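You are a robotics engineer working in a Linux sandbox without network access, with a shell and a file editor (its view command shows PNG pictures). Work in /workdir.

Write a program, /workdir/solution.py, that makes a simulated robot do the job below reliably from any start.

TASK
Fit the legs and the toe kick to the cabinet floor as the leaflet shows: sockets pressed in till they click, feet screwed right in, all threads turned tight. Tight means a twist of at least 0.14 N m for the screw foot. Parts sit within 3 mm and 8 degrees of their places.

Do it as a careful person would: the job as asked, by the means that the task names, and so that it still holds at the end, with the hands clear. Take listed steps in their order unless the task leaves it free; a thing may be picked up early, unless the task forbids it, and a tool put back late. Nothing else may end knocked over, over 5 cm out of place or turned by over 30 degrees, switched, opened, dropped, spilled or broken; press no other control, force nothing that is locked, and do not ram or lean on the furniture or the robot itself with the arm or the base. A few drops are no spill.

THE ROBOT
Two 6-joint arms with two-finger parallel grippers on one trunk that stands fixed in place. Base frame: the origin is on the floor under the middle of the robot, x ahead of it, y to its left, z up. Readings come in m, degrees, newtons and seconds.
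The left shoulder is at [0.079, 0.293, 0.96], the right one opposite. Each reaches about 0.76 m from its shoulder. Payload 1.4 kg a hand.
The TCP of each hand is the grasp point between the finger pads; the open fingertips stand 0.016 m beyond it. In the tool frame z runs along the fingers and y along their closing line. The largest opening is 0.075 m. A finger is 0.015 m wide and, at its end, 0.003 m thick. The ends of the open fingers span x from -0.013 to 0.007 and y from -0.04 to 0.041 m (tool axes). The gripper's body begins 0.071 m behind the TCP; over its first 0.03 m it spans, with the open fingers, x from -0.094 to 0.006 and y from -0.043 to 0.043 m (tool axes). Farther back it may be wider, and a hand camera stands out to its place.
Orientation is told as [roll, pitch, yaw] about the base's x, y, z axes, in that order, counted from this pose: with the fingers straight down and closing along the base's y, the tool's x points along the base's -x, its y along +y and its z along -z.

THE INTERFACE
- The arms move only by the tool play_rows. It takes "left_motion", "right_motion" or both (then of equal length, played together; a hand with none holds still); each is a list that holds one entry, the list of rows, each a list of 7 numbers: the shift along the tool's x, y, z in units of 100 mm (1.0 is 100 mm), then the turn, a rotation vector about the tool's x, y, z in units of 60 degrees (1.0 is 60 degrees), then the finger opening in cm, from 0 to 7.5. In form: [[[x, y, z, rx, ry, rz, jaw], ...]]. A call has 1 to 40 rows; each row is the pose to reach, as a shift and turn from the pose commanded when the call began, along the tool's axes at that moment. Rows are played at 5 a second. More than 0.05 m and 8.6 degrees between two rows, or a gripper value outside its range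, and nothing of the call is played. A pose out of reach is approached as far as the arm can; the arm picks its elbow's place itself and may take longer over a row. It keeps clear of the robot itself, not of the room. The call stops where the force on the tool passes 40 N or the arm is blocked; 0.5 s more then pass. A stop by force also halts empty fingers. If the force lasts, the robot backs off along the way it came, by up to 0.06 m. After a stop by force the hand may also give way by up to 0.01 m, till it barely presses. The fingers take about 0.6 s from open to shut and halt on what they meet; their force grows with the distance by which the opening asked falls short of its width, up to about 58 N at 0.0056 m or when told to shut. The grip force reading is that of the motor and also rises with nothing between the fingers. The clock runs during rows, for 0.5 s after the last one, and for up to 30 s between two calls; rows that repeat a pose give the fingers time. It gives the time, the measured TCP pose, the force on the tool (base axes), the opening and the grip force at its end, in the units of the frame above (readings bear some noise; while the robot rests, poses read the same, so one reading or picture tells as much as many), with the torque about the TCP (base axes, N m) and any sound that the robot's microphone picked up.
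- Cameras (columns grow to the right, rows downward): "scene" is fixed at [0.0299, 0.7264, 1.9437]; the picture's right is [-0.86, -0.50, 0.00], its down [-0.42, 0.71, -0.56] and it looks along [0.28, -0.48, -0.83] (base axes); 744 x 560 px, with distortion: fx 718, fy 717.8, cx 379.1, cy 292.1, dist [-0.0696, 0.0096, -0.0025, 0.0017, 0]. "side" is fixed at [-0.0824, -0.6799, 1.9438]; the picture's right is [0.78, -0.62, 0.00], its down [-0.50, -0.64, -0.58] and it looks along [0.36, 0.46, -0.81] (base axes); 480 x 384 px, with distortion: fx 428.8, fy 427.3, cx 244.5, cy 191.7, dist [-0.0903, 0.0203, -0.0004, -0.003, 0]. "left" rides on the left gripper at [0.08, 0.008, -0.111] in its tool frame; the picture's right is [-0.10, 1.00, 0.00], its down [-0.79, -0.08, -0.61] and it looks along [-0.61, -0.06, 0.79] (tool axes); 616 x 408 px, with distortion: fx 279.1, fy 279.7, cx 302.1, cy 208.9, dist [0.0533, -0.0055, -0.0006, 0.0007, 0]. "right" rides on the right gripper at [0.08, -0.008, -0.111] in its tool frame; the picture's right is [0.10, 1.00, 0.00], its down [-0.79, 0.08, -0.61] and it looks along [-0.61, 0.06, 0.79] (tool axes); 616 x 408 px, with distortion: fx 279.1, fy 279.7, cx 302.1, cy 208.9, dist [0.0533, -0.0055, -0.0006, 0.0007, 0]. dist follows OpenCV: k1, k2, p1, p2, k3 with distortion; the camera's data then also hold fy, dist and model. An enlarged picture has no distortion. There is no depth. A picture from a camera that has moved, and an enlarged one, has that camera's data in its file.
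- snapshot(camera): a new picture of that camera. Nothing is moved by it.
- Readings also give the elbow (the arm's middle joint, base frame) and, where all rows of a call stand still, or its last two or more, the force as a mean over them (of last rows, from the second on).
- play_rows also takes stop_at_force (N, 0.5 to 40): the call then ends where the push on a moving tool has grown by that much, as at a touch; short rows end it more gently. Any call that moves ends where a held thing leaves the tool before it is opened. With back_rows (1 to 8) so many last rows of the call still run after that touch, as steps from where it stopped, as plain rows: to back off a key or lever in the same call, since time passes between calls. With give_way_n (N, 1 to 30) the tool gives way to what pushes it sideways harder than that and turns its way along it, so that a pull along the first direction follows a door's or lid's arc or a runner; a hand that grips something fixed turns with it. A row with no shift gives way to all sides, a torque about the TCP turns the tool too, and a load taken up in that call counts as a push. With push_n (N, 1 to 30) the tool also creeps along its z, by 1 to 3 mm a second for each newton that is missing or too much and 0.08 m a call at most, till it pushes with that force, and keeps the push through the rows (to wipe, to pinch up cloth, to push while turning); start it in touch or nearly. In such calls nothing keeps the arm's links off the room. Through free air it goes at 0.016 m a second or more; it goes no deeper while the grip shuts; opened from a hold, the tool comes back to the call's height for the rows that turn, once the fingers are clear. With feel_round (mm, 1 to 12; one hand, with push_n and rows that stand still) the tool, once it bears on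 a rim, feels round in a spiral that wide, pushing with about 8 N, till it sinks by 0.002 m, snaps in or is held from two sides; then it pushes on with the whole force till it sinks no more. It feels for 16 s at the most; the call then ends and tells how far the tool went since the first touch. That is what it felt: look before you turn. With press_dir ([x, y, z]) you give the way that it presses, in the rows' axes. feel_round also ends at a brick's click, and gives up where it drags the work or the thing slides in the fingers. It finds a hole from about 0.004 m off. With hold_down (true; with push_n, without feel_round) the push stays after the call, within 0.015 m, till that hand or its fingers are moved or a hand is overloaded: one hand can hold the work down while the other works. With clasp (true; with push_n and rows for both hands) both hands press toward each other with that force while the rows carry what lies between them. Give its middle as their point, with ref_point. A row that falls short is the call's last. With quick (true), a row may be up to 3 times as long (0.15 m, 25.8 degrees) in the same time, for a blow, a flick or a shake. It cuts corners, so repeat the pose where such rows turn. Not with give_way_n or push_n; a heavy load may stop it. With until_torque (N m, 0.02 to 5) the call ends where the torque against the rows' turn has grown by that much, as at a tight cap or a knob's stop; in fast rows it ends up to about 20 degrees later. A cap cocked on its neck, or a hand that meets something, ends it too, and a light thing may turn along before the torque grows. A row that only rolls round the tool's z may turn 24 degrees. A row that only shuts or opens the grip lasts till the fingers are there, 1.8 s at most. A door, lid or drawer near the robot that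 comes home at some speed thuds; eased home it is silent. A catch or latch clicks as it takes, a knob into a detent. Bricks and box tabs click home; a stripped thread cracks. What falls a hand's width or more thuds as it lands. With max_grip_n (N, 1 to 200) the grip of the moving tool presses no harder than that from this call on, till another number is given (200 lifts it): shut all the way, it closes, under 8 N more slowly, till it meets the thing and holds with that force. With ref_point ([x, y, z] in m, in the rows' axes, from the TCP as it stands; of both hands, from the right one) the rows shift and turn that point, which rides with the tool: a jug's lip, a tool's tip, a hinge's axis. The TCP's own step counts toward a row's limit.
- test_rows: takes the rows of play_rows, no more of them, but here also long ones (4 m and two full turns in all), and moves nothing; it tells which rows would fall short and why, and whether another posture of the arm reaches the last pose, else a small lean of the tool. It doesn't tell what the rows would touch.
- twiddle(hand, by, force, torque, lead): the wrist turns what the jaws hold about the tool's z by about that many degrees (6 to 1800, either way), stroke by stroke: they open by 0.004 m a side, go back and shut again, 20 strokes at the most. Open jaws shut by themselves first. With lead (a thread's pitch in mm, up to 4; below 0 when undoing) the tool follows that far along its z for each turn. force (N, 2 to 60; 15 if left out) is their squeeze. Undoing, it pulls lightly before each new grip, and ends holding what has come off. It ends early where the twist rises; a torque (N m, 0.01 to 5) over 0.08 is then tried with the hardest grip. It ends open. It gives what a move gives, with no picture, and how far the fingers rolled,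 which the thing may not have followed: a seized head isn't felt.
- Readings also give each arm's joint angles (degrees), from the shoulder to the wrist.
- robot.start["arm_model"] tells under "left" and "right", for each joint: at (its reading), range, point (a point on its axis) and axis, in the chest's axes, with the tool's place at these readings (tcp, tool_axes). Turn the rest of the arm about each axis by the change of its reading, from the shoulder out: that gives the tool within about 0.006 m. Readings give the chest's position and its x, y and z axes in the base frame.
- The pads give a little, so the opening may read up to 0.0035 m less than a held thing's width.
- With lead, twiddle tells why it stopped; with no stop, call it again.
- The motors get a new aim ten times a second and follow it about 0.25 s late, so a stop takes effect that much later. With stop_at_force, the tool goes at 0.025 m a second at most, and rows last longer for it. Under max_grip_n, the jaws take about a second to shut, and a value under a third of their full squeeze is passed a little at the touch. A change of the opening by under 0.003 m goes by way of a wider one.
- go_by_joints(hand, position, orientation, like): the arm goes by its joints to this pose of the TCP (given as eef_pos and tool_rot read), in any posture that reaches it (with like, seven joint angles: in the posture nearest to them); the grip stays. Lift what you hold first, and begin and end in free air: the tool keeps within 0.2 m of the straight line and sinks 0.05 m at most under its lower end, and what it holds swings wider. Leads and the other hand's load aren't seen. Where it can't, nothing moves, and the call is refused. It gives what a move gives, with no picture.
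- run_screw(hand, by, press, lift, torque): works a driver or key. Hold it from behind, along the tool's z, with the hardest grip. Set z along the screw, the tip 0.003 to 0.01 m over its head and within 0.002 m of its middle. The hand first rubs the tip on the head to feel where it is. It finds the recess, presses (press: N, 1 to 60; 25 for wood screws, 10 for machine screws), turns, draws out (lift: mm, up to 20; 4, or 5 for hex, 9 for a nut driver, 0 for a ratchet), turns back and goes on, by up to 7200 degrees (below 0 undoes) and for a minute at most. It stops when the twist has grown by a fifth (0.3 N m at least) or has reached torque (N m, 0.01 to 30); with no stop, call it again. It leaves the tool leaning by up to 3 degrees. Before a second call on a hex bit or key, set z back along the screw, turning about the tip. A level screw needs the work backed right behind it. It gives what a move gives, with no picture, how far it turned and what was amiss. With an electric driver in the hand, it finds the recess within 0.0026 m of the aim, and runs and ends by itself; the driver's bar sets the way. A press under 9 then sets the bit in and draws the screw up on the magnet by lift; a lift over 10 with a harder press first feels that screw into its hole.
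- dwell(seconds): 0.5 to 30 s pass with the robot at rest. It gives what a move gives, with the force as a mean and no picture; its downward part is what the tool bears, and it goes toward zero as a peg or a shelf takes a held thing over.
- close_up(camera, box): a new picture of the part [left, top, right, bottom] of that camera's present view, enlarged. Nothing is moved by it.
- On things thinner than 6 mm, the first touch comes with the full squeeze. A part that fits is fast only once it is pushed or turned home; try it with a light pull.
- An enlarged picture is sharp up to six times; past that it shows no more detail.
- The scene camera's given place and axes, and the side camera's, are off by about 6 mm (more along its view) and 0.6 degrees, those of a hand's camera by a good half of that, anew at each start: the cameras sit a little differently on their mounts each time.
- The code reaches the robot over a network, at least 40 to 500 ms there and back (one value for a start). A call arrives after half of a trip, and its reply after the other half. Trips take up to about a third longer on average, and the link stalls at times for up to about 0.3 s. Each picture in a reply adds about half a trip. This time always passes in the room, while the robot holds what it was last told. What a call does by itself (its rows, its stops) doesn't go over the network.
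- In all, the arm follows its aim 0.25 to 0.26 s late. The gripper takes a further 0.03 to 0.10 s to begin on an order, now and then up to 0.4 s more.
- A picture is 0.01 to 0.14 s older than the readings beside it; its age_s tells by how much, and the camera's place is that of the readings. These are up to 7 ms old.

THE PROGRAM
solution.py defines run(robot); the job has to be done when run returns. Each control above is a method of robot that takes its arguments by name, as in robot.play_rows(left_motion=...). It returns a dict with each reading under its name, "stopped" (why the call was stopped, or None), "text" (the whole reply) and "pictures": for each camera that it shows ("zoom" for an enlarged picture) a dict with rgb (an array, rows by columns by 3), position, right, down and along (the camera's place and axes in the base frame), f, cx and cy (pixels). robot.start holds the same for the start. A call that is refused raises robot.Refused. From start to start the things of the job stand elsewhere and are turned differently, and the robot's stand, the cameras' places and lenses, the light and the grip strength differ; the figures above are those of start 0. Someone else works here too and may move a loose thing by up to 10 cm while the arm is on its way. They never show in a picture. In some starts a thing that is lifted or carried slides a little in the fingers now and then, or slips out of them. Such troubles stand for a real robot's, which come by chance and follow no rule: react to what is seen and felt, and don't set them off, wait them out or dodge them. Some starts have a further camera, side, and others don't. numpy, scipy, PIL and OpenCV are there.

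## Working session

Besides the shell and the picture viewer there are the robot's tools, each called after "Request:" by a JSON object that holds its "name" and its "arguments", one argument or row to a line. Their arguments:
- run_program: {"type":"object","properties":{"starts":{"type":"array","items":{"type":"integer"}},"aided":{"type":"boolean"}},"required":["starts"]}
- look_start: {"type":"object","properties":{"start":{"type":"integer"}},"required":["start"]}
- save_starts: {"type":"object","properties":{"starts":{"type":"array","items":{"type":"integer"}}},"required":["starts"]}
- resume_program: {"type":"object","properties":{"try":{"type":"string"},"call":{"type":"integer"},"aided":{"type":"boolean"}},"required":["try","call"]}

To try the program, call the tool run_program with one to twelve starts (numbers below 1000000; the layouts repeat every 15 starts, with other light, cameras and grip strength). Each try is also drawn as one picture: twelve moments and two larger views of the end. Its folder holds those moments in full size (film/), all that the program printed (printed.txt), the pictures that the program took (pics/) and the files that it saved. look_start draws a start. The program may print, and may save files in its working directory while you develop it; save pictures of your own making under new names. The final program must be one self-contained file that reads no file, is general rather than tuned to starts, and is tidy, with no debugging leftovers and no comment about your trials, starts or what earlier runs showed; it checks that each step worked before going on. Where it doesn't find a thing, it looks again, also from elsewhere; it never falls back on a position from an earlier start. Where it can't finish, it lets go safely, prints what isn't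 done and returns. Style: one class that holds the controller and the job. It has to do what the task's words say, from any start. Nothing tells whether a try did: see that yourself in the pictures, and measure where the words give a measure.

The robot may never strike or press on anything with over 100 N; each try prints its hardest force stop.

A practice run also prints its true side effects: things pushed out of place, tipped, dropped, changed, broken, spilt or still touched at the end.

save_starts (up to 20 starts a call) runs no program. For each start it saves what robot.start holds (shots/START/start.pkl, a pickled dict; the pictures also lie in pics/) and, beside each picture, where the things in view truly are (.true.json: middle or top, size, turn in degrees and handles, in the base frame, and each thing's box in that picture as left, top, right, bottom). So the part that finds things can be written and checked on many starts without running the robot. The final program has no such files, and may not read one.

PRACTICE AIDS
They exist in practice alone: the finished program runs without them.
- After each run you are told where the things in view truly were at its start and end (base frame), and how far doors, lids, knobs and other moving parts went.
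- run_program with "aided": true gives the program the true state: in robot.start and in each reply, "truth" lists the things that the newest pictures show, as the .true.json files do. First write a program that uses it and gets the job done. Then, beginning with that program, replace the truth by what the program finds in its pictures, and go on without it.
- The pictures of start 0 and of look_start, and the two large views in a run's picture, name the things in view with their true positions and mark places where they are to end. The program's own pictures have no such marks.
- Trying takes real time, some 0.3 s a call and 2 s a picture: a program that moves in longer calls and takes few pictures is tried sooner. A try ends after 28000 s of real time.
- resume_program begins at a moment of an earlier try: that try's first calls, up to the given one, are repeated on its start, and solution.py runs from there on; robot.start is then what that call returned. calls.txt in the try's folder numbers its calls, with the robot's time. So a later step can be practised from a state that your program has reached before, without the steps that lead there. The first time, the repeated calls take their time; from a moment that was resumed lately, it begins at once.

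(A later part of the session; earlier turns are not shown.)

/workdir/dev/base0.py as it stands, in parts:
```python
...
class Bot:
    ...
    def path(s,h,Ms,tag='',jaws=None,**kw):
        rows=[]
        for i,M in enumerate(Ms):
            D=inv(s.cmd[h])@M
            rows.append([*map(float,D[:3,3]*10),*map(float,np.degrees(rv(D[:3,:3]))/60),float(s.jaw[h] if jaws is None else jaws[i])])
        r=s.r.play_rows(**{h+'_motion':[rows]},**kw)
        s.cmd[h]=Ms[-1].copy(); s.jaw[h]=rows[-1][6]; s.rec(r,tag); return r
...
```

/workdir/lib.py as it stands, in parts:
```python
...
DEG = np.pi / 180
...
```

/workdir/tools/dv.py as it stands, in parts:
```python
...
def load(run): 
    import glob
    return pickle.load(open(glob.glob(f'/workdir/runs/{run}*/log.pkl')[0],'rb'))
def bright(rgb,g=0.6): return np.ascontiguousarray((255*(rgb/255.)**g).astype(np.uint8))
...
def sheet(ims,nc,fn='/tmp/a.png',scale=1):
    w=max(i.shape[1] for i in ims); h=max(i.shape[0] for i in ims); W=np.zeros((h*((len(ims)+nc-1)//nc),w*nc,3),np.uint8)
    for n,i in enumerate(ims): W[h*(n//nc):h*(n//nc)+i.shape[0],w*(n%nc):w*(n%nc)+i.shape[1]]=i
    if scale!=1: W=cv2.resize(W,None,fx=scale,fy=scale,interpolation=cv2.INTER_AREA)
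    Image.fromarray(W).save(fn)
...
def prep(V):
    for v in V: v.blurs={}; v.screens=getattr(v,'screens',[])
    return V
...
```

Request:
{"name": "run_program", "arguments": {
  "starts": [15,16,17,18,19,20,21,22,23,24,27,28],
  "aided": true
}}

```text
start 15: the program ran to its end; ended at 83 s after 58 calls; force stops 0; side effects: none; picture: runs/013_start15/film.png
truly, at the start (base frame, m): leg tube middle [0.417, 0.432, 0.785], turned -178.0 degrees; leg tube middle [0.335, 0.312, 0.785], turned 158.0 degrees; leg tube middle [0.5, 0.156, 0.775], turned 9.0 degrees; leg tube middle [0.65, 0.239, 0.785], turned -56.0 degrees; toe kick clip middle [0.569, -0.467, 0.749], turned 17.0 degrees; toe kick clip middle [0.766, -0.366, 0.749], turned -111.0 degrees; toe kick middle [0.638, -0.019, 0.796], turned -87.0 degrees; leg socket middle [0.329, -0.257, 0.758], turned -100.0 degrees; screw foot middle [0.422, -0.265, 0.767], turned -83.0 degrees; leg socket middle [0.335, 0.223, 0.758], turned -62.0 degrees; screw foot middle [0.629, -0.268, 0.761], turned -59.0 degrees; leg socket middle [0.327, -0.362, 0.758], turned -79.0 degrees; screw foot middle [0.433, -0.447, 0.761], turned -29.0 degrees; leg socket middle [0.32, 0.435, 0.758], turned 139.0 degrees; screw foot middle [0.322, -0.464, 0.761], turned 142.0 degrees; holder block middle [0.475, 0.29, 0.752], turned -90.0 degrees
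truly, at the end (base frame, m): leg tube middle [0.417, 0.432, 0.785], turned -178.0 degrees; leg tube middle [0.335, 0.312, 0.785], turned 158.0 degrees; leg tube middle [0.5, 0.156, 0.775], turned 9.0 degrees; leg tube middle [0.65, 0.239, 0.785], turned -56.0 degrees; toe kick clip middle [0.569, -0.467, 0.749], turned 17.0 degrees; toe kick clip middle [0.766, -0.366, 0.749], turned -111.0 degrees; toe kick middle [0.638, -0.019, 0.796], turned -87.0 degrees; leg socket middle [0.329, -0.257, 0.758], turned -100.0 degrees; screw foot middle [0.422, -0.265, 0.767], turned -83.0 degrees; leg socket middle [0.335, 0.223, 0.758], turned -62.0 degrees; screw foot middle [0.629, -0.268, 0.761], turned -59.0 degrees; leg socket middle [0.327, -0.362, 0.758], turned -79.0 degrees; screw foot middle [0.433, -0.447, 0.761], turned -29.0 degrees; leg socket middle [0.32, 0.435, 0.758], turned 139.0 degrees; screw foot middle [0.322, -0.464, 0.761], turned 142.0 degrees; blue lead middle [0.359, 0.58, 0.743]
left (0.22, 0.1) False [0. 0. 0. 0. 0. 0.] 0.3 | left (0.22, 0.36) False [0. 0. 0. 0. 0. 0.] 1.1 | left (0.06, 0.38) False [0. 0. 0. 0. 0. 0.] 0.9 | left (-0.12, 0.33) True [ 0.65 -0.09  0.97 -0.11 -0.3  -0.39] 0.8 | right (0.22, -0.1) False [0. 0. 0. 0. 0. 0.] 0.6 | right (0.22, -0.36) False [0. 0. 0. 0. 0. 0.] 0.8 | right (0.06, -0.38) False [0. 0. 0. 0. 0. 0.] 0.6 | right (-0.12, -0.33) True [-0.41 -1.23  1.31 -0.02  0.42  0.27] 0.8 | 
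survey done 82.6 145

start 16: the program ran to its end; ended at 65 s after 58 calls; force stops 0; side effects: none; picture: runs/013_start16/film.png
truly, at the start (base frame, m): leg tube middle [0.381, 0.374, 0.785], turned -94.0 degrees; leg tube middle [0.327, 0.367, 0.785], turned 7.0 degrees; leg tube middle [0.574, 0.223, 0.785], turned 175.0 degrees; leg tube middle [0.532, 0.164, 0.785], turned -171.0 degrees; toe kick clip middle [0.703, -0.497, 0.749], turned 161.0 degrees; toe kick clip middle [0.616, -0.446, 0.749], turned -1.0 degrees; toe kick middle [0.622, -0.068, 0.796], turned -91.0 degrees; leg socket middle [0.277, -0.309, 0.758], turned -94.0 degrees; screw foot middle [0.389, -0.302, 0.767], turned -92.0 degrees; leg socket middle [0.285, 0.183, 0.758], turned 7.0 degrees; screw foot middle [0.43, -0.504, 0.761], turned -1.0 degrees; leg socket middle [0.268, -0.403, 0.758], turned 86.0 degrees; screw foot middle [0.603, -0.338, 0.761], turned 154.0 degrees; leg socket middle [0.277, 0.269, 0.758], turned -78.0 degrees; screw foot middle [0.347, -0.503, 0.761], turned 42.0 degrees; holder block middle [0.425, 0.24, 0.752], turned -90.0 degrees
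truly, at the end (base frame, m): leg tube middle [0.381, 0.374, 0.785], turned -94.0 degrees; leg tube middle [0.327, 0.367, 0.785], turned 7.0 degrees; leg tube middle [0.574, 0.223, 0.785], turned 175.0 degrees; leg tube middle [0.532, 0.164, 0.785], turned -171.0 degrees; toe kick clip middle [0.703, -0.497, 0.749], turned 161.0 degrees; toe kick clip middle [0.616, -0.446, 0.749], turned -1.0 degrees; toe kick middle [0.622, -0.068, 0.796], turned -91.0 degrees; leg socket middle [0.277, -0.309, 0.758], turned -94.0 degrees; screw foot middle [0.389, -0.302, 0.767], turned -92.0 degrees; leg socket middle [0.285, 0.183, 0.758], turned 7.0 degrees; screw foot middle [0.43, -0.504, 0.761], turned -1.0 degrees; leg socket middle [0.268, -0.403, 0.758], turned 86.0 degrees; screw foot middle [0.603, -0.338, 0.761], turned 154.0 degrees; leg socket middle [0.277, 0.269, 0.758], turned -78.0 degrees; screw foot middle [0.347, -0.503, 0.761], turned 42.0 degrees; blue lead middle [0.309, 0.53, 0.743]
left (0.22, 0.1) True [ 0.2  -0.3  -1.11  0.1   0.09 -0.1 ] 0.5 | left (0.22, 0.36) False [0. 0. 0. 0. 0. 0.] 0.4 | left (0.06, 0.38) False [0. 0. 0. 0. 0. 0.] 0.3 | left (-0.12, 0.33) True [ 1.22  0.6   0.67 -0.28 -0.22 -0.25] 0.3 | right (0.22, -0.1) False [0. 0. 0. 0. 0. 0.] 0.2 | right (0.22, -0.36) False [0. 0. 0. 0. 0. 0.] 0.2 | right (0.06, -0.38) False [0. 0. 0. 0. 0. 0.] 0.4 | right (-0.12, -0.33) True [ 0.07 -1.14  1.09 -0.09  0.37  0.1 ] 0.3 | 
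survey done 65.3 140

start 17: the program ran to its end; ended at 150 s after 267 calls; force stops 0; side effects: none; picture: runs/013_start17/film.png
truly, at the start (base frame, m): leg tube middle [0.651, 0.087, 0.785], turned 50.0 degrees; leg tube middle [0.529, 0.349, 0.785], turned 47.0 degrees; leg tube middle [0.253, 0.206, 0.785], turned -112.0 degrees; leg tube middle [0.682, 0.164, 0.785], turned -117.0 degrees; toe kick clip middle [0.603, -0.398, 0.749], turned -136.0 degrees; toe kick clip middle [0.31, -0.559, 0.749], turned 91.0 degrees; toe kick middle [0.611, -0.134, 0.796], turned -100.0 degrees; leg socket middle [0.238, -0.392, 0.758], turned 20.0 degrees; screw foot middle [0.583, -0.512, 0.761], turned 40.0 degrees; leg socket middle [0.286, 0.134, 0.758], turned -112.0 degrees; screw foot middle [0.326, -0.385, 0.761], turned -137.0 degrees; leg socket middle [0.28, -0.475, 0.758], turned -90.0 degrees; screw foot middle [0.44, -0.556, 0.761], turned 76.0 degrees; leg socket middle [0.411, 0.355, 0.758], turned 67.0 degrees; screw foot middle [0.47, -0.475, 0.767], turned -90.0 degrees; blue lead middle [0.309, 0.48, 0.743]
truly, at the end (base frame, m): leg tube middle [0.651, 0.087, 0.785], turned 50.0 degrees; leg tube middle [0.529, 0.349, 0.785], turned 47.0 degrees; leg tube middle [0.253, 0.206, 0.785], turned -112.0 degrees; leg tube middle [0.682, 0.164, 0.785], turned -117.0 degrees; toe kick clip middle [0.603, -0.398, 0.749], turned -136.0 degrees; toe kick clip middle [0.31, -0.559, 0.749], turned 91.0 degrees; toe kick middle [0.611, -0.134, 0.796], turned -100.0 degrees; leg socket middle [0.238, -0.392, 0.758], turned 20.0 degrees; screw foot middle [0.583, -0.512, 0.761], turned 40.0 degrees; leg socket middle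 [0.286, 0.134, 0.758], turned -112.0 degrees; screw foot middle [0.326, -0.385, 0.761], turned -137.0 degrees; leg socket middle [0.28, -0.475, 0.758], turned -90.0 degrees; screw foot middle [0.44, -0.556, 0.761], turned 76.0 degrees; leg socket middle [0.411, 0.355, 0.758], turned 67.0 degrees; screw foot middle [0.47, -0.475, 0.767], turned -90.0 degrees; holder block middle [0.425, -0.43, 0.752], turned -90.0 degrees
degrees about the base axes)", 'truth': [{'name': 'leg tube', 'centre': [0.651, 0.087, 0.785], 'size': [0.034, 0.034, 0.091], 'yaw': 50.0, 'tilt': 0, 'foot_top_z': [0.74, 0.831]}, {'name': 'leg tube', 'centre': [0.529, 0.349, 0.785], 'size': [0.034, 0.034, 0.091], 'yaw': 47.0, 'tilt': 0, 'foot_top_z': [0.74, 0.831]}, {'name': 'leg tube', 'centre': [0.253, 0.206, 0.785], 'size': [0.034, 0.034, 0.091], 'yaw': -112.0, 'tilt': 0, 'foot_top_z': [0.74, 0.831]}, {'name': 'leg tube', 'centre': [0.682, 0.164, 0.785], 'size': [0.034, 0.034, 0.091], 'yaw': -117.0, 'tilt': 0, 'foot_top_z': [0.74, 0.831]}, {'name': 'toe kick clip', 'centre': [0.603, -0.398, 0.749], 'size': [0.042, 0.058, 0.018], 'yaw': -136.0, 'tilt': 0, 'foot_top_z': [0.74, 0.758]}, {'name': 'toe kick clip', 'centre': [0.31, -0.559, 0.749], 'size': [0.042, 0.058, 0.018], 'yaw': 91.0, 'tilt': 0, 'foot_top_z': [0.74, 0.758]}, {'name': 'toe kick', 'centre': [0.611, -0.134, 0.796], 'size': [0.36, 0.024, 0.1], 'yaw': -100.0, 'tilt': 0, 'foot_top_z': [0.746, 0.846]}, {'name': 'leg socket', 'centre': [0.238, -0.392, 0.758], 'size': [0.054, 0.054, 0.037], 'yaw': 20.0, 'tilt': 0, 'foot_top_z': [0.74, 0.777]}, {'name': 'screw foot', 'centre': [0.583, -0.512, 0.761], 'size': [0.054, 0.054, 0.042], 'yaw': 40.0, 'tilt': 0, 'foot_top_z': [0.74, 0.782]}, {'name': 'leg socket', 'centre': [0.286, 0.134, 0.758], 'size':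 [0.054, 0.054, 0.037], 'yaw': -112.0, 'tilt': 0, 'foot_top_z': [0.74, 0.777]}, {'name': 'screw foot', 'centre': [0.326, -0.385, 0.761], 'size': [0.054, 0.054, 0.042], 'yaw': -137.0, 'tilt': 0, 'foot_top_z': [0.74, 0.782]}, {'name': 'leg socket', 'centre': [0.28, -0.475, 0.758], 'size': [0.054, 0.054, 0.037], 'yaw': -90.0, 'tilt': 0, 'foot_top_z': [0.74, 0.777]}, {'name': 'screw foot', 'centre': [0.44, -0.556, 0.761], 'size': [0.054, 0.054, 0.042], 'yaw': 76.0, 'tilt': 0, 'foot_top_z': [0.74, 0.782]}, {'name': 'leg socket', 'centre': [0.411, 0.355, 0.758], 'size': [0.054, 0.054, 0.037], 'yaw': 67.0, 'tilt': 0, 'foot_top_z': [0.74, 0.777]}, {'name': 'screw foot', 'centre': [0.47, -0.475, 0.767], 'size': [0.054, 0.054, 0.042], 'yaw': -90.0, 'tilt': 0, 'foot_top_z': [0.746, 0.788]}, {'name': 'holder block', 'centre': [0.425, -0.43, 0.752], 'size': [0.16, 0.16, 0.024], 'yaw': -90.0, 'tilt': 0, 'foot_top_z': [0.74, 0.764]}], 'pictures': {}}
right hand would fall short: row 1 (row 1: the arm is stretched; short by 0.068 m and 8.0 degrees; no clear posture reaches the last pose from here)
every row is in reach

start 18: the program ran to its end; ended at 72 s after 58 calls; force stops 0; side effects: none; picture: runs/013_start18/film.png
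truly, at the start (base frame, m): leg tube middle [0.688, 0.192, 0.757], turned -117.0 degrees; leg tube middle [0.663, 0.142, 0.785], turned 146.0 degrees; leg tube middle [0.516, 0.421, 0.785], turned -70.0 degrees; leg tube middle [0.565, 0.246, 0.757], turned 120.0 degrees; toe kick clip middle [0.583, -0.29, 0.749], turned -165.0 degrees; toe kick clip middle [0.615, -0.394, 0.749], turned 148.0 degrees; toe kick middle [0.579, -0.02, 0.796], turned -90.0 degrees; leg socket middle [0.304, -0.248, 0.758], turned 86.0 degrees; screw foot middle [0.398, -0.264, 0.767], turned -85.0 degrees; leg socket middle [0.255, 0.25, 0.758], turned 41.0 degrees; screw foot middle [0.246, -0.452, 0.761], turned 72.0 degrees; leg socket middle [0.3, -0.329, 0.758], turned -124.0 degrees; screw foot middle [0.488, -0.256, 0.767], turned -85.0 degrees; leg socket middle [0.389, 0.412, 0.758], turned 126.0 degrees; screw foot middle [0.467, -0.454, 0.761], turned 0.0 degrees; holder block middle [0.433, 0.262, 0.752], turned -87.0 degrees
truly, at the end (base frame, m): leg tube middle [0.688, 0.192, 0.757], turned -117.0 degrees; leg tube middle [0.663, 0.142, 0.785], turned 146.0 degrees; leg tube middle [0.516, 0.421, 0.785], turned -70.0 degrees; leg tube middle [0.565, 0.246, 0.757], turned 120.0 degrees; toe kick clip middle [0.583, -0.29, 0.749], turned -165.0 degrees; toe kick clip middle [0.615, -0.394, 0.749], turned 148.0 degrees; toe kick middle [0.579, -0.02, 0.796], turned -90.0 degrees; leg socket middle [0.304, -0.248, 0.758], turned 86.0 degrees; screw foot middle [0.398, -0.264, 0.767], turned -85.0 degrees; leg socket middle [0.255, 0.25, 0.758], turned 41.0 degrees; screw foot middle [0.246, -0.452, 0.761], turned 72.0 degrees; leg socket middle [0.3, -0.329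, 0.758], turned -124.0 degrees; screw foot middle [0.488, -0.256, 0.767], turned -85.0 degrees; leg socket middle [0.389, 0.412, 0.758], turned 126.0 degrees; screw foot middle [0.467, -0.454, 0.761], turned 0.0 degrees; blue lead middle [0.308, 0.58, 0.743]
left (0.22, 0.1) True [-0.25 -3.27 -2.41  0.27 -0.11 -0.17] 2.6 | left (0.22, 0.36) False [0. 0. 0. 0. 0. 0.] 0.5 | left (0.06, 0.38) False [0. 0. 0. 0. 0. 0.] 0.4 | left (-0.12, 0.33) True [ 1.12  1.49  0.21 -0.09 -0.03 -0.2 ] 0.8 | right (0.22, -0.1) True [-0.12 -1.22 -0.67  0.1   0.01  0.26] 1.0 | right (0.22, -0.36) False [0. 0. 0. 0. 0. 0.] 1.6 | right (0.06, -0.38) False [0. 0. 0. 0. 0. 0.] 1.5 | right (-0.12, -0.33) True [ 0.39  0.9   0.47  0.03  0.16 -0.  ] 0.4 | 
survey done 71.8 144

start 19: the program ran to its end; ended at 72 s after 58 calls; force stops 0; side effects: none; picture: runs/013_start19/film.png
truly, at the start (base frame, m): leg tube middle [0.441, 0.36, 0.785], turned 9.0 degrees; leg tube middle [0.716, 0.162, 0.785], turned 109.0 degrees; leg tube middle [0.447, 0.419, 0.785], turned -121.0 degrees; leg tube middle [0.528, 0.142, 0.785], turned 176.0 degrees; toe kick clip middle [0.747, -0.292, 0.749], turned -91.0 degrees; toe kick clip middle [0.529, -0.516, 0.749], turned 88.0 degrees; toe kick middle [0.679, -0.07, 0.796], turned -90.0 degrees; leg socket middle [0.362, -0.318, 0.758], turned 90.0 degrees; screw foot middle [0.413, -0.398, 0.76], turned -91.0 degrees; leg socket middle [0.357, 0.168, 0.758], turned -116.0 degrees; screw foot middle [0.686, -0.377, 0.761], turned -28.0 degrees; leg socket middle [0.404, -0.513, 0.758], turned 151.0 degrees; screw foot middle [0.622, -0.526, 0.761], turned -90.0 degrees; leg socket middle [0.356, 0.267, 0.758], turned -176.0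 degrees; screw foot middle [0.352, -0.401, 0.761], turned -168.0 degrees; holder block middle [0.525, 0.24, 0.752], turned -90.0 degrees
truly, at the end (base frame, m): leg tube middle [0.441, 0.36, 0.785], turned 9.0 degrees; leg tube middle [0.716, 0.162, 0.785], turned 109.0 degrees; leg tube middle [0.447, 0.419, 0.785], turned -121.0 degrees; leg tube middle [0.528, 0.142, 0.785], turned 176.0 degrees; toe kick clip middle [0.747, -0.292, 0.749], turned -91.0 degrees; toe kick clip middle [0.529, -0.516, 0.749], turned 88.0 degrees; toe kick middle [0.679, -0.07, 0.796], turned -90.0 degrees; leg socket middle [0.362, -0.318, 0.758], turned 90.0 degrees; screw foot middle [0.413, -0.398, 0.76], turned -91.0 degrees; leg socket middle [0.357, 0.168, 0.758], turned -116.0 degrees; screw foot middle [0.686, -0.377, 0.761], turned -28.0 degrees; leg socket middle [0.404, -0.513, 0.758], turned 151.0 degrees; screw foot middle [0.622, -0.526, 0.761], turned -90.0 degrees; leg socket middle [0.356, 0.267, 0.758], turned -176.0 degrees; screw foot middle [0.352, -0.401, 0.761], turned -168.0 degrees; blue lead middle [0.409, 0.53, 0.743]
left (0.22, 0.1) True [ 0.97  0.22  0.98  0.01 -0.22 -0.28] 0.5 | left (0.22, 0.36) False [0. 0. 0. 0. 0. 0.] 0.6 | left (0.06, 0.38) False [0. 0. 0. 0. 0. 0.] 0.4 | left (-0.12, 0.33) True [ 1.27  0.41 -0.28  0.03 -0.16 -0.29] 0.5 | right (0.22, -0.1) True [-0.23 -0.82 -0.89 -0.08  0.06  0.14] 0.7 | right (0.22, -0.36) False [0. 0. 0. 0. 0. 0.] 1.3 | right (0.06, -0.38) False [0. 0. 0. 0. 0. 0.] 0.5 | right (-0.12, -0.33) True [ 0.85 -1.25 -0.63  0.    0.08  0.21] 1.2 | 
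survey done 72.0 141

start 20: the program ran to its end; ended at 114 s after 89 calls; force stops 0; side effects: legs kick is still touched; picture: runs/013_start20/film.png
truly, at the start (base frame, m): leg tube middle [0.373, 0.399, 0.785], turned 103.0 degrees; leg tube middle [0.294, 0.396, 0.785], turned -15.0 degrees; leg tube middle [0.575, 0.17, 0.785], turned 124.0 degrees; leg tube middle [0.641, 0.196, 0.785], turned 138.0 degrees; toe kick clip middle [0.534, -0.395, 0.749], turned 5.0 degrees; toe kick clip middle [0.667, -0.401, 0.749], turned -166.0 degrees; toe kick middle [0.607, -0.115, 0.796], turned -90.0 degrees; leg socket middle [0.241, -0.321, 0.758], turned -59.0 degrees; screw foot middle [0.37, -0.32, 0.767], turned -91.0 degrees; leg socket middle [0.285, 0.176, 0.758], turned -63.0 degrees; screw foot middle [0.244, -0.509, 0.761], turned -158.0 degrees; leg socket middle [0.256, -0.427, 0.758], turned -90.0 degrees; screw foot middle [0.46, -0.321, 0.767], turned -91.0 degrees; leg socket middle [0.283, 0.309, 0.758], turned 64.0 degrees; screw foot middle [0.377, -0.512, 0.761], turned -124.0 degrees; holder block middle [0.414, -0.366, 0.752], turned -91.0 degrees
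truly, at the end (base frame, m): leg tube middle [0.373, 0.399, 0.785], turned 103.0 degrees; leg tube middle [0.294, 0.396, 0.785], turned -15.0 degrees; leg tube middle [0.575, 0.17, 0.785], turned 124.0 degrees; leg tube middle [0.641, 0.196, 0.785], turned 138.0 degrees; toe kick clip middle [0.534, -0.395, 0.749], turned 5.0 degrees; toe kick clip middle [0.667, -0.401, 0.749], turned -166.0 degrees; toe kick middle [0.371, -0.098, 0.919], turned -11.0 degrees; leg socket middle [0.241, -0.321, 0.758], turned -59.0 degrees; screw foot middle [0.37, -0.32, 0.767], turned -91.0 degrees; leg socket middle [0.285, 0.176, 0.758], turned -63.0 degrees; screw foot middle [0.244, -0.509, 0.761], turned -158.0 degrees; leg socket middle [0.256, -0.427, 0.758], turned -90.0 degrees; screw foot middle [0.46, -0.321, 0.767], turned -91.0 degrees; leg socket middle [0.283, 0.309, 0.758], turned 64.0 degrees; screw foot middle [0.377, -0.512, 0.761], turned -124.0 degrees; cabinet floor middle [0.383, -0.07, 0.749], turned -90.0 degrees
left (0.22, 0.1) True [ 0.8   0.14  0.35  0.1  -0.13 -0.31] 1.0 | left (0.22, 0.36) False [0. 0. 0. 0. 0. 0.] 0.9 | left (0.06, 0.38) False [0. 0. 0. 0. 0. 0.] 0.5 | left (-0.12, 0.33) True [ 0.47 -0.09 -0.07 -0.26 -0.22 -0.29] 0.3 | right (0.22, -0.1) False [0. 0. 0. 0. 0. 0.] 0.8 | right (0.22, -0.36) False [0. 0. 0. 0. 0. 0.] 0.5 | right (0.06, -0.38) False [0. 0. 0. 0. 0. 0.] 0.6 | right (-0.12, -0.33) True [-0.39  0.12  1.38 -0.19  0.51  0.27] 0.3 | 
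survey done 65.5 142
[(-1, 0, 12), (-1, -5, 10), (-1, 0, 14), (-1, -5, 12)]
   shut t77.7 [-5.14 -1.72 -2.95 -0.37  1.06 -0.03] F [-0.4, 0.4, 0.7] T [0.04, 0.14, -0.01] gap 0.0158 58.1
   lift t78.9 [-5.8  -1.37 -2.12 -0.31  1.13 -0.04] F [-2.1, -0.5, -3.4] T [0.04, -0.06, 0.01] gap 0.0158 58.1
   lift t79.7 [-15.24  -3.46  -1.52  -0.74   2.7   -0.11] F [7.4, 2.9, -3.9] T [0.08, -0.01, 0.03] gap 0.0158 58.3
   lift t80.8 [-22.73  -5.34  10.27  -1.09   3.86  -0.07] F [6.5, 2.2, -4.0] T [0.02, 0.0, 0.03] gap 0.0158 57.9
   lift t82.3 [-27.08  -5.85  49.8   -1.     3.46  -0.09] F [-9.6, -3.1, -4.2] T [0.1, -0.01, 0.0] gap 0.0158 58.1
yaw 80
no (0.0, 0.06, 0.12)

start 21: the program ran to its end; ended at 67 s after 58 calls; force stops 0; side effects: none; picture: runs/013_start21/film.png
truly, at the start (base frame, m): leg tube middle [0.339, 0.527, 0.785], turned 160.0 degrees; leg tube middle [0.664, 0.224, 0.785], turned -120.0 degrees; leg tube middle [0.547, 0.482, 0.757], turned 156.0 degrees; leg tube middle [0.467, 0.283, 0.791], turned -99.0 degrees; toe kick clip middle [0.559, -0.203, 0.749], turned 76.0 degrees; toe kick clip middle [0.684, -0.349, 0.749], turned 109.0 degrees; toe kick middle [0.579, 0.03, 0.796], turned -90.0 degrees; leg socket middle [0.263, -0.319, 0.758], turned -127.0 degrees; screw foot middle [0.658, -0.189, 0.761], turned 137.0 degrees; leg socket middle [0.269, 0.282, 0.758], turned -178.0 degrees; screw foot middle [0.573, -0.305, 0.761], turned 22.0 degrees; leg socket middle [0.26, -0.404, 0.758], turned -168.0 degrees; screw foot middle [0.657, 0.007, 0.761], turned -50.0 degrees; leg socket middle [0.268, 0.432, 0.758], turned -80.0 degrees; screw foot middle [0.485, -0.423, 0.761], turned 87.0 degrees; holder block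 middle [0.43, 0.334, 0.752], turned -99.0 degrees
truly, at the end (base frame, m): leg tube middle [0.339, 0.527, 0.785], turned 160.0 degrees; leg tube middle [0.664, 0.224, 0.785], turned -120.0 degrees; leg tube middle [0.547, 0.482, 0.757], turned 156.0 degrees; leg tube middle [0.467, 0.283, 0.791], turned -99.0 degrees; toe kick clip middle [0.559, -0.203, 0.749], turned 76.0 degrees; toe kick clip middle [0.684, -0.349, 0.749], turned 109.0 degrees; toe kick middle [0.579, 0.03, 0.796], turned -90.0 degrees; leg socket middle [0.263, -0.319, 0.758], turned -127.0 degrees; screw foot middle [0.658, -0.189, 0.761], turned 137.0 degrees; leg socket middle [0.269, 0.282, 0.758], turned -178.0 degrees; screw foot middle [0.573, -0.305, 0.761], turned 22.0 degrees; leg socket middle [0.26, -0.404, 0.758], turned -168.0 degrees; screw foot middle [0.657, 0.007, 0.761], turned -50.0 degrees; leg socket middle [0.268, 0.432, 0.758], turned -80.0 degrees; screw foot middle [0.485, -0.423, 0.761], turned 87.0 degrees; blue lead middle [0.309, 0.63, 0.743]
left (0.22, 0.1) False [0. 0. 0. 0. 0. 0.] 0.4 | left (0.22, 0.36) False [0. 0. 0. 0. 0. 0.] 0.4 | left (0.06, 0.38) False [0. 0. 0. 0. 0. 0.] 0.3 | left (-0.12, 0.33) True [ 1.23  0.35  0.35  0.03 -0.44 -0.38] 0.3 | right (0.22, -0.1) True [-0.28 -0.8  -0.03  0.09 -0.01  0.22] 0.6 | right (0.22, -0.36) False [0. 0. 0. 0. 0. 0.] 0.3 | right (0.06, -0.38) False [0. 0. 0. 0. 0. 0.] 0.4 | right (-0.12, -0.33) True [ 0.28 -0.66 -0.75 -0.27  0.09  0.12] 0.7 | 
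survey done 66.5 125

start 22: the program ran to its end; ended at 55 s after 54 calls; force stops 0; side effects: none; picture: runs/013_start22/film.png
truly, at the start (base frame, m): leg tube middle [0.685, -0.07, 0.785], turned 36.0 degrees; leg tube middle [0.672, -0.255, 0.785], turned 32.0 degrees; leg tube middle [0.797, -0.215, 0.785], turned 32.0 degrees; leg tube middle [0.502, -0.583, 0.785], turned -59.0 degrees; toe kick clip middle [0.221, -0.837, 0.749], turned 150.0 degrees; toe kick clip middle [0.387, -0.816, 0.749], turned -46.0 degrees; toe kick middle [0.468, -0.487, 0.796], turned -136.0 degrees; leg socket middle [0.061, -0.481, 0.758], turned -138.0 degrees; screw foot middle [0.138, -0.541, 0.767], turned -135.0 degrees; leg socket middle [0.42, -0.11, 0.758], turned -81.0 degrees; screw foot middle [0.209, -0.689, 0.759], turned 85.0 degrees; leg socket middle [-0.007, -0.556, 0.758], turned 106.0 degrees; screw foot middle [0.387, -0.666, 0.761], turned 21.0 degrees; leg socket middle [0.494, -0.034, 0.758], turned -34.0 degrees; screw foot middle [0.281, -0.64, 0.761], turned -22.0 degrees; holder block middle [0.138, -0.605, 0.752], turned -135.0 degrees
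truly, at the end (base frame, m): leg tube middle [0.685, -0.07, 0.785], turned 36.0 degrees; leg tube middle [0.672, -0.255, 0.785], turned 32.0 degrees; leg tube middle [0.797, -0.215, 0.785], turned 32.0 degrees; leg tube middle [0.502, -0.583, 0.785], turned -59.0 degrees; toe kick clip middle [0.221, -0.837, 0.749], turned 150.0 degrees; toe kick clip middle [0.387, -0.816, 0.749], turned -46.0 degrees; toe kick middle [0.468, -0.487, 0.796], turned -136.0 degrees; leg socket middle [0.061, -0.481, 0.758], turned -138.0 degrees; screw foot middle [0.138, -0.541, 0.767], turned -135.0 degrees; leg socket middle [0.42, -0.11, 0.758], turned -81.0 degrees; screw foot middle [0.209, -0.689, 0.759], turned 85.0 degrees; leg socket middle [-0.007, -0.556, 0.758], turned 106.0 degrees; screw foot middle [0.387, -0.666, 0.761], turned 21.0 degrees; leg socket middle [0.494, -0.034, 0.758], turned -34.0 degrees; screw foot middle [0.281, -0.64, 0.761], turned -22.0 degrees; cabinet floor middle [0.327, -0.356, 0.749], turned -135.0 degrees
right (0.22, -0.1) True [ 0.95  0.36 -0.66 -0.01  0.19  0.42] 90.9 | right (0.22, -0.36) True [ 0.4   0.18 -0.42 -0.05 -0.02  0.21] 90.9 | right (0.06, -0.38) True [ 0.44  0.15 -0.35 -0.04 -0.06  0.13] 74.9 | right (-0.12, -0.33) True [ 0.36  0.11 -0.22 -0.02 -0.07  0.08] 81.6 | right (0.22, 0.1) False [0. 0. 0. 0. 0. 0.] 37.5 | right (0.22, 0.36) False [0. 0. 0. 0. 0. 0.] 36.0 | right (0.06, 0.38) False [0. 0. 0. 0. 0. 0.] 35.6 | right (-0.12, 0.33) False [0. 0. 0. 0. 0. 0.] 35.9 | 
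survey done 54.8 117

start 23: the program ran to its end; ended at 99 s after 58 calls; force stops 0; side effects: none; picture: runs/013_start23/film.png
truly, at the start (base frame, m): leg tube middle [0.485, 0.517, 0.785], turned -68.0 degrees; leg tube middle [0.304, 0.512, 0.785], turned 38.0 degrees; leg tube middle [0.666, 0.34, 0.785], turned 170.0 degrees; leg tube middle [0.421, 0.533, 0.785], turned 103.0 degrees; toe kick clip middle [0.709, -0.015, 0.749], turned 179.0 degrees; toe kick clip middle [0.702, -0.199, 0.749], turned -177.0 degrees; toe kick middle [0.631, 0.078, 0.796], turned -94.0 degrees; leg socket middle [0.313, -0.192, 0.758], turned 38.0 degrees; screw foot middle [0.572, -0.353, 0.761], turned 37.0 degrees; leg socket middle [0.32, 0.331, 0.758], turned -113.0 degrees; screw foot middle [0.435, -0.25, 0.767], turned -95.0 degrees; leg socket middle [0.314, -0.299, 0.758], turned -171.0 degrees; screw foot middle [0.588, -0.228, 0.759], turned -125.0 degrees; leg socket middle [0.312, 0.427, 0.758], turned -82.0 degrees; screw foot middle [0.434, -0.357, 0.761], turned 178.0 degrees; holder block middle [0.483, -0.209, 0.752], turned -95.0 degrees
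truly, at the end (base frame, m): leg tube middle [0.485, 0.517, 0.785], turned -68.0 degrees; leg tube middle [0.304, 0.512, 0.785], turned 38.0 degrees; leg tube middle [0.666, 0.34, 0.785], turned 170.0 degrees; leg tube middle [0.421, 0.533, 0.785], turned 103.0 degrees; toe kick clip middle [0.709, -0.015, 0.749], turned 179.0 degrees; toe kick clip middle [0.702, -0.199, 0.749], turned -177.0 degrees; toe kick middle [0.631, 0.078, 0.796], turned -94.0 degrees; leg socket middle [0.313, -0.192, 0.758], turned 38.0 degrees; screw foot middle [0.572, -0.353, 0.761], turned 37.0 degrees; leg socket middle [0.32, 0.331, 0.758], turned -113.0 degrees; screw foot middle [0.435, -0.25, 0.767], turned -95.0 degrees; leg socket middle [0.314, -0.299, 0.758], turned -171.0 degrees; screw foot middle [0.588, -0.228, 0.759], turned -125.0 degrees; leg socket middle [0.312, 0.427, 0.758], turned -82.0 degrees; screw foot middle [0.434, -0.357, 0.761], turned 178.0 degrees; blue lead middle [0.359, 0.68, 0.743]
left (0.22, 0.1) True [ 0.53  0.13 -0.22  0.26 -0.14 -0.22] 1.4 | left (0.22, 0.36) False [0. 0. 0. 0. 0. 0.] 0.7 | left (0.06, 0.38) False [0. 0. 0. 0. 0. 0.] 1.4 | left (-0.12, 0.33) True [-0.1  -0.76  0.25 -0.02 -0.02 -0.18] 1.5 | right (0.22, -0.1) True [ 0.05 -0.87  0.71  0.1   0.09  0.27] 0.6 | right (0.22, -0.36) False [0. 0. 0. 0. 0. 0.] 0.8 | right (0.06, -0.38) False [0. 0. 0. 0. 0. 0.] 1.1 | right (-0.12, -0.33) True [-0.42 -0.82  0.12  0.01  0.18  0.15] 0.4 | 
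survey done 98.5 169

start 24: the program ran to its end; ended at 70 s after 58 calls; force stops 0; side effects: none; picture: runs/013_start24/film.png
truly, at the start (base frame, m): leg tube middle [0.277, 0.327, 0.785], turned -105.0 degrees; leg tube middle [0.444, 0.191, 0.791], turned -89.0 degrees; leg tube middle [0.325, 0.264, 0.785], turned 69.0 degrees; leg tube middle [0.567, 0.357, 0.785], turned -14.0 degrees; toe kick clip middle [0.722, -0.235, 0.749], turned -171.0 degrees; toe kick clip middle [0.382, -0.511, 0.749], turned -54.0 degrees; toe kick middle [0.645, -0.109, 0.796], turned -88.0 degrees; leg socket middle [0.285, -0.293, 0.758], turned 91.0 degrees; screw foot middle [0.368, -0.314, 0.761], turned -155.0 degrees; leg socket middle [0.346, 0.171, 0.758], turned -106.0 degrees; screw foot middle [0.632, -0.376, 0.761], turned -3.0 degrees; leg socket middle [0.315, -0.419, 0.758], turned -100.0 degrees; screw foot middle [0.491, -0.515, 0.761], turned 180.0 degrees; leg socket middle [0.409, 0.39, 0.758], turned -23.0 degrees; screw foot middle [0.764, -0.487, 0.761], turned 107.0 degrees; holder block middle [0.489, 0.236, 0.752], turned -89.0 degrees
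truly, at the end (base frame, m): leg tube middle [0.277, 0.327, 0.785], turned -105.0 degrees; leg tube middle [0.444, 0.191, 0.791], turned -89.0 degrees; leg tube middle [0.325, 0.264, 0.785], turned 69.0 degrees; leg tube middle [0.567, 0.357, 0.785], turned -14.0 degrees; toe kick clip middle [0.722, -0.235, 0.749], turned -171.0 degrees; toe kick clip middle [0.382, -0.511, 0.749], turned -54.0 degrees; toe kick middle [0.645, -0.109, 0.796], turned -88.0 degrees; leg socket middle [0.285, -0.293, 0.758], turned 91.0 degrees; screw foot middle [0.368, -0.314, 0.761], turned -155.0 degrees; leg socket middle [0.346, 0.171, 0.758], turned -106.0 degrees; screw foot middle [0.632, -0.376, 0.761], turned -3.0 degrees; leg socket middle [0.315, -0.419, 0.758], turned -100.0 degrees; screw foot middle [0.491, -0.515, 0.761], turned 180.0 degrees; leg socket middle [0.409, 0.39, 0.758], turned -23.0 degrees; screw foot middle [0.764, -0.487, 0.761], turned 107.0 degrees; blue lead middle [0.359, 0.53, 0.743]
left (0.22, 0.1) True [-0.56  0.01  0.04 -0.09 -0.2  -0.11] 0.3 | left (0.22, 0.36) False [0. 0. 0. 0. 0. 0.] 1.1 | left (0.06, 0.38) False [0. 0. 0. 0. 0. 0.] 0.5 | left (-0.12, 0.33) True [ 0.92 -0.98 -0.2   0.17 -0.29 -0.24] 0.3 | right (0.22, -0.1) False [0. 0. 0. 0. 0. 0.] 0.4 | right (0.22, -0.36) False [0. 0. 0. 0. 0. 0.] 0.4 | right (0.06, -0.38) False [0. 0. 0. 0. 0. 0.] 0.4 | right (-0.12, -0.33) True [-1.12 -1.09  0.72  0.17  0.54  0.37] 0.3 | 
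survey done 70.2 141

start 27: the program ran to its end; ended at 84 s after 58 calls; force stops 0; side effects: none; picture: runs/013_start27/film.png
truly, at the start (base frame, m): leg tube middle [0.393, 0.347, 0.785], turned 83.0 degrees; leg tube middle [0.579, 0.334, 0.785], turned 157.0 degrees; leg tube middle [0.686, 0.128, 0.785], turned 17.0 degrees; leg tube middle [0.737, 0.21, 0.785], turned 7.0 degrees; toe kick clip middle [0.653, -0.451, 0.749], turned -6.0 degrees; toe kick clip middle [0.637, -0.547, 0.749], turned -59.0 degrees; toe kick middle [0.702, -0.192, 0.796], turned -107.0 degrees; leg socket middle [0.385, -0.349, 0.758], turned -101.0 degrees; screw foot middle [0.741, -0.514, 0.761], turned 45.0 degrees; leg socket middle [0.391, 0.168, 0.758], turned -41.0 degrees; screw foot middle [0.473, -0.36, 0.767], turned 17.0 degrees; leg socket middle [0.363, -0.462, 0.758], turned -95.0 degrees; screw foot middle [0.564, -0.355, 0.767], turned -86.0 degrees; leg socket middle [0.381, 0.259, 0.758], turned 51.0 degrees; screw foot middle [0.42, -0.557, 0.761], turned 113.0 degrees; holder block middle [0.525, 0.19, 0.752], turned -90.0 degrees
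truly, at the end (base frame, m): leg tube middle [0.393, 0.347, 0.785], turned 83.0 degrees; leg tube middle [0.579, 0.334, 0.785], turned 157.0 degrees; leg tube middle [0.686, 0.128, 0.785], turned 17.0 degrees; leg tube middle [0.737, 0.21, 0.785], turned 7.0 degrees; toe kick clip middle [0.653, -0.451, 0.749], turned -6.0 degrees; toe kick clip middle [0.637, -0.547, 0.749], turned -59.0 degrees; toe kick middle [0.702, -0.192, 0.796], turned -107.0 degrees; leg socket middle [0.385, -0.349, 0.758], turned -101.0 degrees; screw foot middle [0.741, -0.514, 0.761], turned 45.0 degrees; leg socket middle [0.391, 0.168, 0.758], turned -41.0 degrees; screw foot middle [0.473, -0.36, 0.767], turned 17.0 degrees; leg socket middle [0.363, -0.462, 0.758], turned -95.0 degrees; screw foot middle [0.564, -0.355, 0.767], turned -86.0 degrees; leg socket middle [0.381, 0.259, 0.758], turned 51.0 degrees; screw foot middle [0.42, -0.557, 0.761], turned 113.0 degrees; blue lead middle [0.409, 0.48, 0.743]
left (0.22, 0.36) False [0. 0. 0. 0. 0. 0.] 1.1 | left (0.06, 0.38) False [0. 0. 0. 0. 0. 0.] 0.9 | left (-0.12, 0.33) True [ 0.88  0.6   0.37 -0.02 -0.28 -0.34] 0.4 | right (0.22, -0.1) True [-0.24 -0.6   0.06  0.18  0.07  0.12] 1.9 | right (0.22, -0.36) False [0. 0. 0. 0. 0. 0.] 2.1 | right (0.06, -0.38) False [0. 0. 0. 0. 0. 0.] 1.6 | right (-0.12, -0.33) True [-0.12 -1.96 -0.09  0.03  0.13  0.16] 0.4 | right (0.22, 0.1) False [0. 0. 0. 0. 0. 0.] 0.6 | 
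survey done 83.8 147

start 28: the program ran to its end; ended at 75 s after 58 calls; force stops 0; side effects: none; picture: runs/013_start28/film.png
truly, at the start (base frame, m): leg tube middle [0.514, 0.388, 0.785], turned -121.0 degrees; leg tube middle [0.554, 0.221, 0.785], turned 66.0 degrees; leg tube middle [0.661, 0.299, 0.785], turned -172.0 degrees; leg tube middle [0.424, 0.152, 0.775], turned -180.0 degrees; toe kick clip middle [0.653, -0.074, 0.749], turned 74.0 degrees; toe kick clip middle [0.649, -0.239, 0.749], turned 84.0 degrees; toe kick middle [0.579, -0.02, 0.796], turned -90.0 degrees; leg socket middle [0.289, -0.277, 0.758], turned 150.0 degrees; screw foot middle [0.388, -0.475, 0.761], turned -20.0 degrees; leg socket middle [0.247, 0.235, 0.758], turned -74.0 degrees; screw foot middle [0.312, -0.473, 0.761], turned 2.0 degrees; leg socket middle [0.287, -0.383, 0.758], turned 16.0 degrees; screw foot middle [0.654, 0.026, 0.761], turned -88.0 degrees; leg socket middle [0.367, 0.441, 0.758], turned 23.0 degrees; screw foot middle [0.653, -0.345, 0.761], turned 26.0 degrees; holder block middle [0.425, -0.33, 0.752], turned -90.0 degrees
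truly, at the end (base frame, m): leg tube middle [0.514, 0.388, 0.785], turned -121.0 degrees; leg tube middle [0.554, 0.221, 0.785], turned 66.0 degrees; leg tube middle [0.661, 0.299, 0.785], turned -172.0 degrees; leg tube middle [0.424, 0.152, 0.775], turned -180.0 degrees; toe kick clip middle [0.653, -0.074, 0.749], turned 74.0 degrees; toe kick clip middle [0.649, -0.239, 0.749], turned 84.0 degrees; toe kick middle [0.579, -0.02, 0.796], turned -90.0 degrees; leg socket middle [0.289, -0.277, 0.758], turned 150.0 degrees; screw foot middle [0.388, -0.475, 0.761], turned -20.0 degrees; leg socket middle [0.247, 0.235, 0.758], turned -74.0 degrees; screw foot middle [0.312, -0.473, 0.761], turned 2.0 degrees; leg socket middle [0.287, -0.383, 0.758], turned 16.0 degrees; screw foot middle [0.654, 0.026, 0.761], turned -88.0 degrees; leg socket middle [0.367, 0.441, 0.758], turned 23.0 degrees; screw foot middle [0.653, -0.345, 0.761], turned 26.0 degrees; blue lead middle [0.309, 0.58, 0.743]
left (0.22, 0.1) True [ 0.33  0.24 -1.2   0.11  0.04 -0.26] 0.4 | left (0.22, 0.36) False [0. 0. 0. 0. 0. 0.] 1.6 | left (0.06, 0.38) False [0. 0. 0. 0. 0. 0.] 0.5 | left (-0.12, 0.33) False [0. 0. 0. 0. 0. 0.] 0.5 | right (0.22, -0.1) False [0. 0. 0. 0. 0. 0.] 0.5 | right (0.22, -0.36) False [0. 0. 0. 0. 0. 0.] 0.6 | right (0.06, -0.38) False [0. 0. 0. 0. 0. 0.] 0.9 | right (-0.12, -0.33) True [-1.17  0.06  1.65 -0.24  0.31  0.24] 0.3 | 
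survey done 75.3 134
```

```bash
cd /workdir; grep -h "survey done" runs/013*/printed.txt
```

```text
survey done 82.6 145
survey done 65.3 140
survey done 86.1 164
survey done 71.8 144
survey done 72.0 141
survey done 65.5 142
survey done 66.5 125
survey done 54.8 117
survey done 98.5 169
survey done 70.2 141
survey done 83.8 147
survey done 75.3 134
```

```bash
cd /workdir
python3 -c "
import sys; sys.path.insert(0,'tools')
from dv import *
L=load('013_start17')
for k,rows in L['log']:
    if isinstance(k,tuple):
        ok=[round(x,2) for x,t in rows if 'every row' in t]; bad=[t for x,t in rows if 'every row' not in t]
        print(k,'ok from',ok[:1],len(ok),bad[-1][40:170] if bad else '')
    else:
        for x,(q,st),t in rows:
            if -0.012<st<0.012: print(k,round(x,3),(q/DEG).round(1),round(st*1000,1),t[:10],t[40:110])
print((L['arms'][1].links.limits/DEG).round(1).tolist(),L['arms'][1].links.crank/DEG)
V=prep(load('013_start20')['views']); ims=[]
for v in V:
    if v.tag in('held','stand','channel','back'):
        im=bright(v.rgb,0.8); print(v.tag,v.name,end='; '); ims.append(cv2.resize(im,(480,int(480*im.shape[0]/im.shape[1])),interpolation=cv2.INTER_AREA)[:340])
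sheet(ims,4)
"; head -5 runs/013_start22/printed.txt | cut -c1-300
```

```text
(-0.3, 0.775, 0, 0) ok from [np.float64(0.22)] 8 1: the arm would meet the robot's body; short by 0.004 m and 0.0 degrees; no clear posture reaches the last pose from here; it doe
(-0.3, 0.775, 0, 25) ok from [np.float64(0.32)] 3 1: the arm would meet the robot's body; short by 0.011 m and 3.0 degrees; no clear posture reaches the last pose from here; it doe
(-0.3, 0.775, 0, 45) ok from [np.float64(0.34)] 2 1: the arm would meet the robot's body; short by 0.017 m and 9.0 degrees; no clear posture reaches the last pose from here; it doe
(-0.15, 0.775, 0, 0) ok from [np.float64(0.18)] 10 1: the arm would meet the robot's body; short by 0.022 m and 0.0 degrees; no clear posture reaches the last pose from here)
(-0.15, 0.775, 0, 25) ok from [np.float64(0.32)] 3 1: the arm would meet the robot's body; short by 0.014 m and 2.0 degrees; no clear posture reaches the last pose from here; it doe
(-0.45, 0.775, 0, 0) ok from [np.float64(0.2)] 9 1: the arm would meet the robot's body; short by 0.008 m and 0.0 degrees; no clear posture reaches the last pose from here; it doe
(-0.45, 0.775, 0, 25) ok from [np.float64(0.32)] 3 1: the arm would meet the robot's body; short by 0.022 m and 3.0 degrees; another posture of the arm reaches the last pose)
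(-0.3, 0.775, 90, 0) ok from [np.float64(0.24)] 7 1: the arm would meet the robot's body; short by 0.018 m and 10.0 degrees; no clear posture reaches the last pose from here; it do
(-0.15, 0.775, 90, 0) ok from [np.float64(0.24)] 7 1: the arm would meet the robot's body; short by 0.016 m and 6.0 degrees; no clear posture reaches the last pose from here; it doe
(-0.3, 0.85, 0, 0) ok from [np.float64(0.24)] 7 1: the arm would meet the robot's body; short by 0.009 m and 0.0 degrees; no clear posture reaches the last pose from here; it doe
(-0.3, 0.85, 0, 25) ok from [np.float64(0.28)] 5 1: the arm would meet the robot's body; short by 0.01 m and 2.0 degrees; no clear posture reaches the last pose from here; it does
(-0.15, 0.88, 90, 0) ok from [np.float64(0.14)] 12 
(-0.3, 0.95, 0, 0) ok from [np.float64(0.16)] 11 1: the arm would meet the robot's body; short by 0.019 m and 0.0 degrees; no clear posture reaches the last pose from here; it doe
45 0.724 [ 0.  77.1 37.5 20.4  0.   0. ] 11.0 every row  
45 0.728 [ 0.  79.5 32.7 22.8  0.   0. ] 7.0 every row  
45 0.732 [ 0.  82.7 26.2 26.1  0.   0. ] 3.0 every row  
45 0.736 [ 0.  88.8 13.8 32.5  0.   0. ] -1.0 every row  
45 0.74 [ 0.  88.8 13.8 32.5  0.   0. ] -5.0 every row  
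45 0.744 [ 0.  88.8 13.8 32.4  0.   0. ] -9.0 right hand 1: the arm is stretched; short by 0.009 m and 1.0 degrees; no clear po
55 0.756 [ 0.  79.9 38.2  6.9  0.   0. ] 11.7 every row  
55 0.76 [ 0.  82.1 33.6  9.3  0.   0. ] 7.7 every row  
55 0.764 [ 0.  85.1 27.5 12.4  0.   0. ] 3.7 every row  
55 0.768 [ 0.  91.8 13.8 19.5  0.   0. ] -0.3 every row  
55 0.772 [ 0.  91.8 13.8 19.5  0.   0. ] -4.3 every row  
55 0.776 [ 0.  91.7 13.8 19.5  0.   0. ] -8.3 right hand 1: the arm is stretched; short by 0.006 m and 1.0 degrees; no clear po
[[-148.0, 148.0], [-88.0, 118.0], [2.0, 175.0], [-88.0, 88.0], [-88.0, 88.0], [-118.0, 118.0]] -13.775061058529186
held right; stand left; channel scene; channel side; back left; channel left; back left; channel left; back left; channel left; right (0.22, -0.1) True [ 0.95  0.36 -0.66 -0.01  0.19  0.42] 90.9 | right (0.22, -0.36) True [ 0.4   0.18 -0.42 -0.05 -0.02  0.21] 90.9 | right (0.06, -0.38) True [ 0.44  0.15 -0.35 -0.04 -0.06  0.13] 74.9 | right (-0.12, -0.33) True [ 0.36  0.11 -0.22 -0.02 -0.07  0.08] 81.6 | right (0.22, 0.1) Fa
survey done 54.8 117
```

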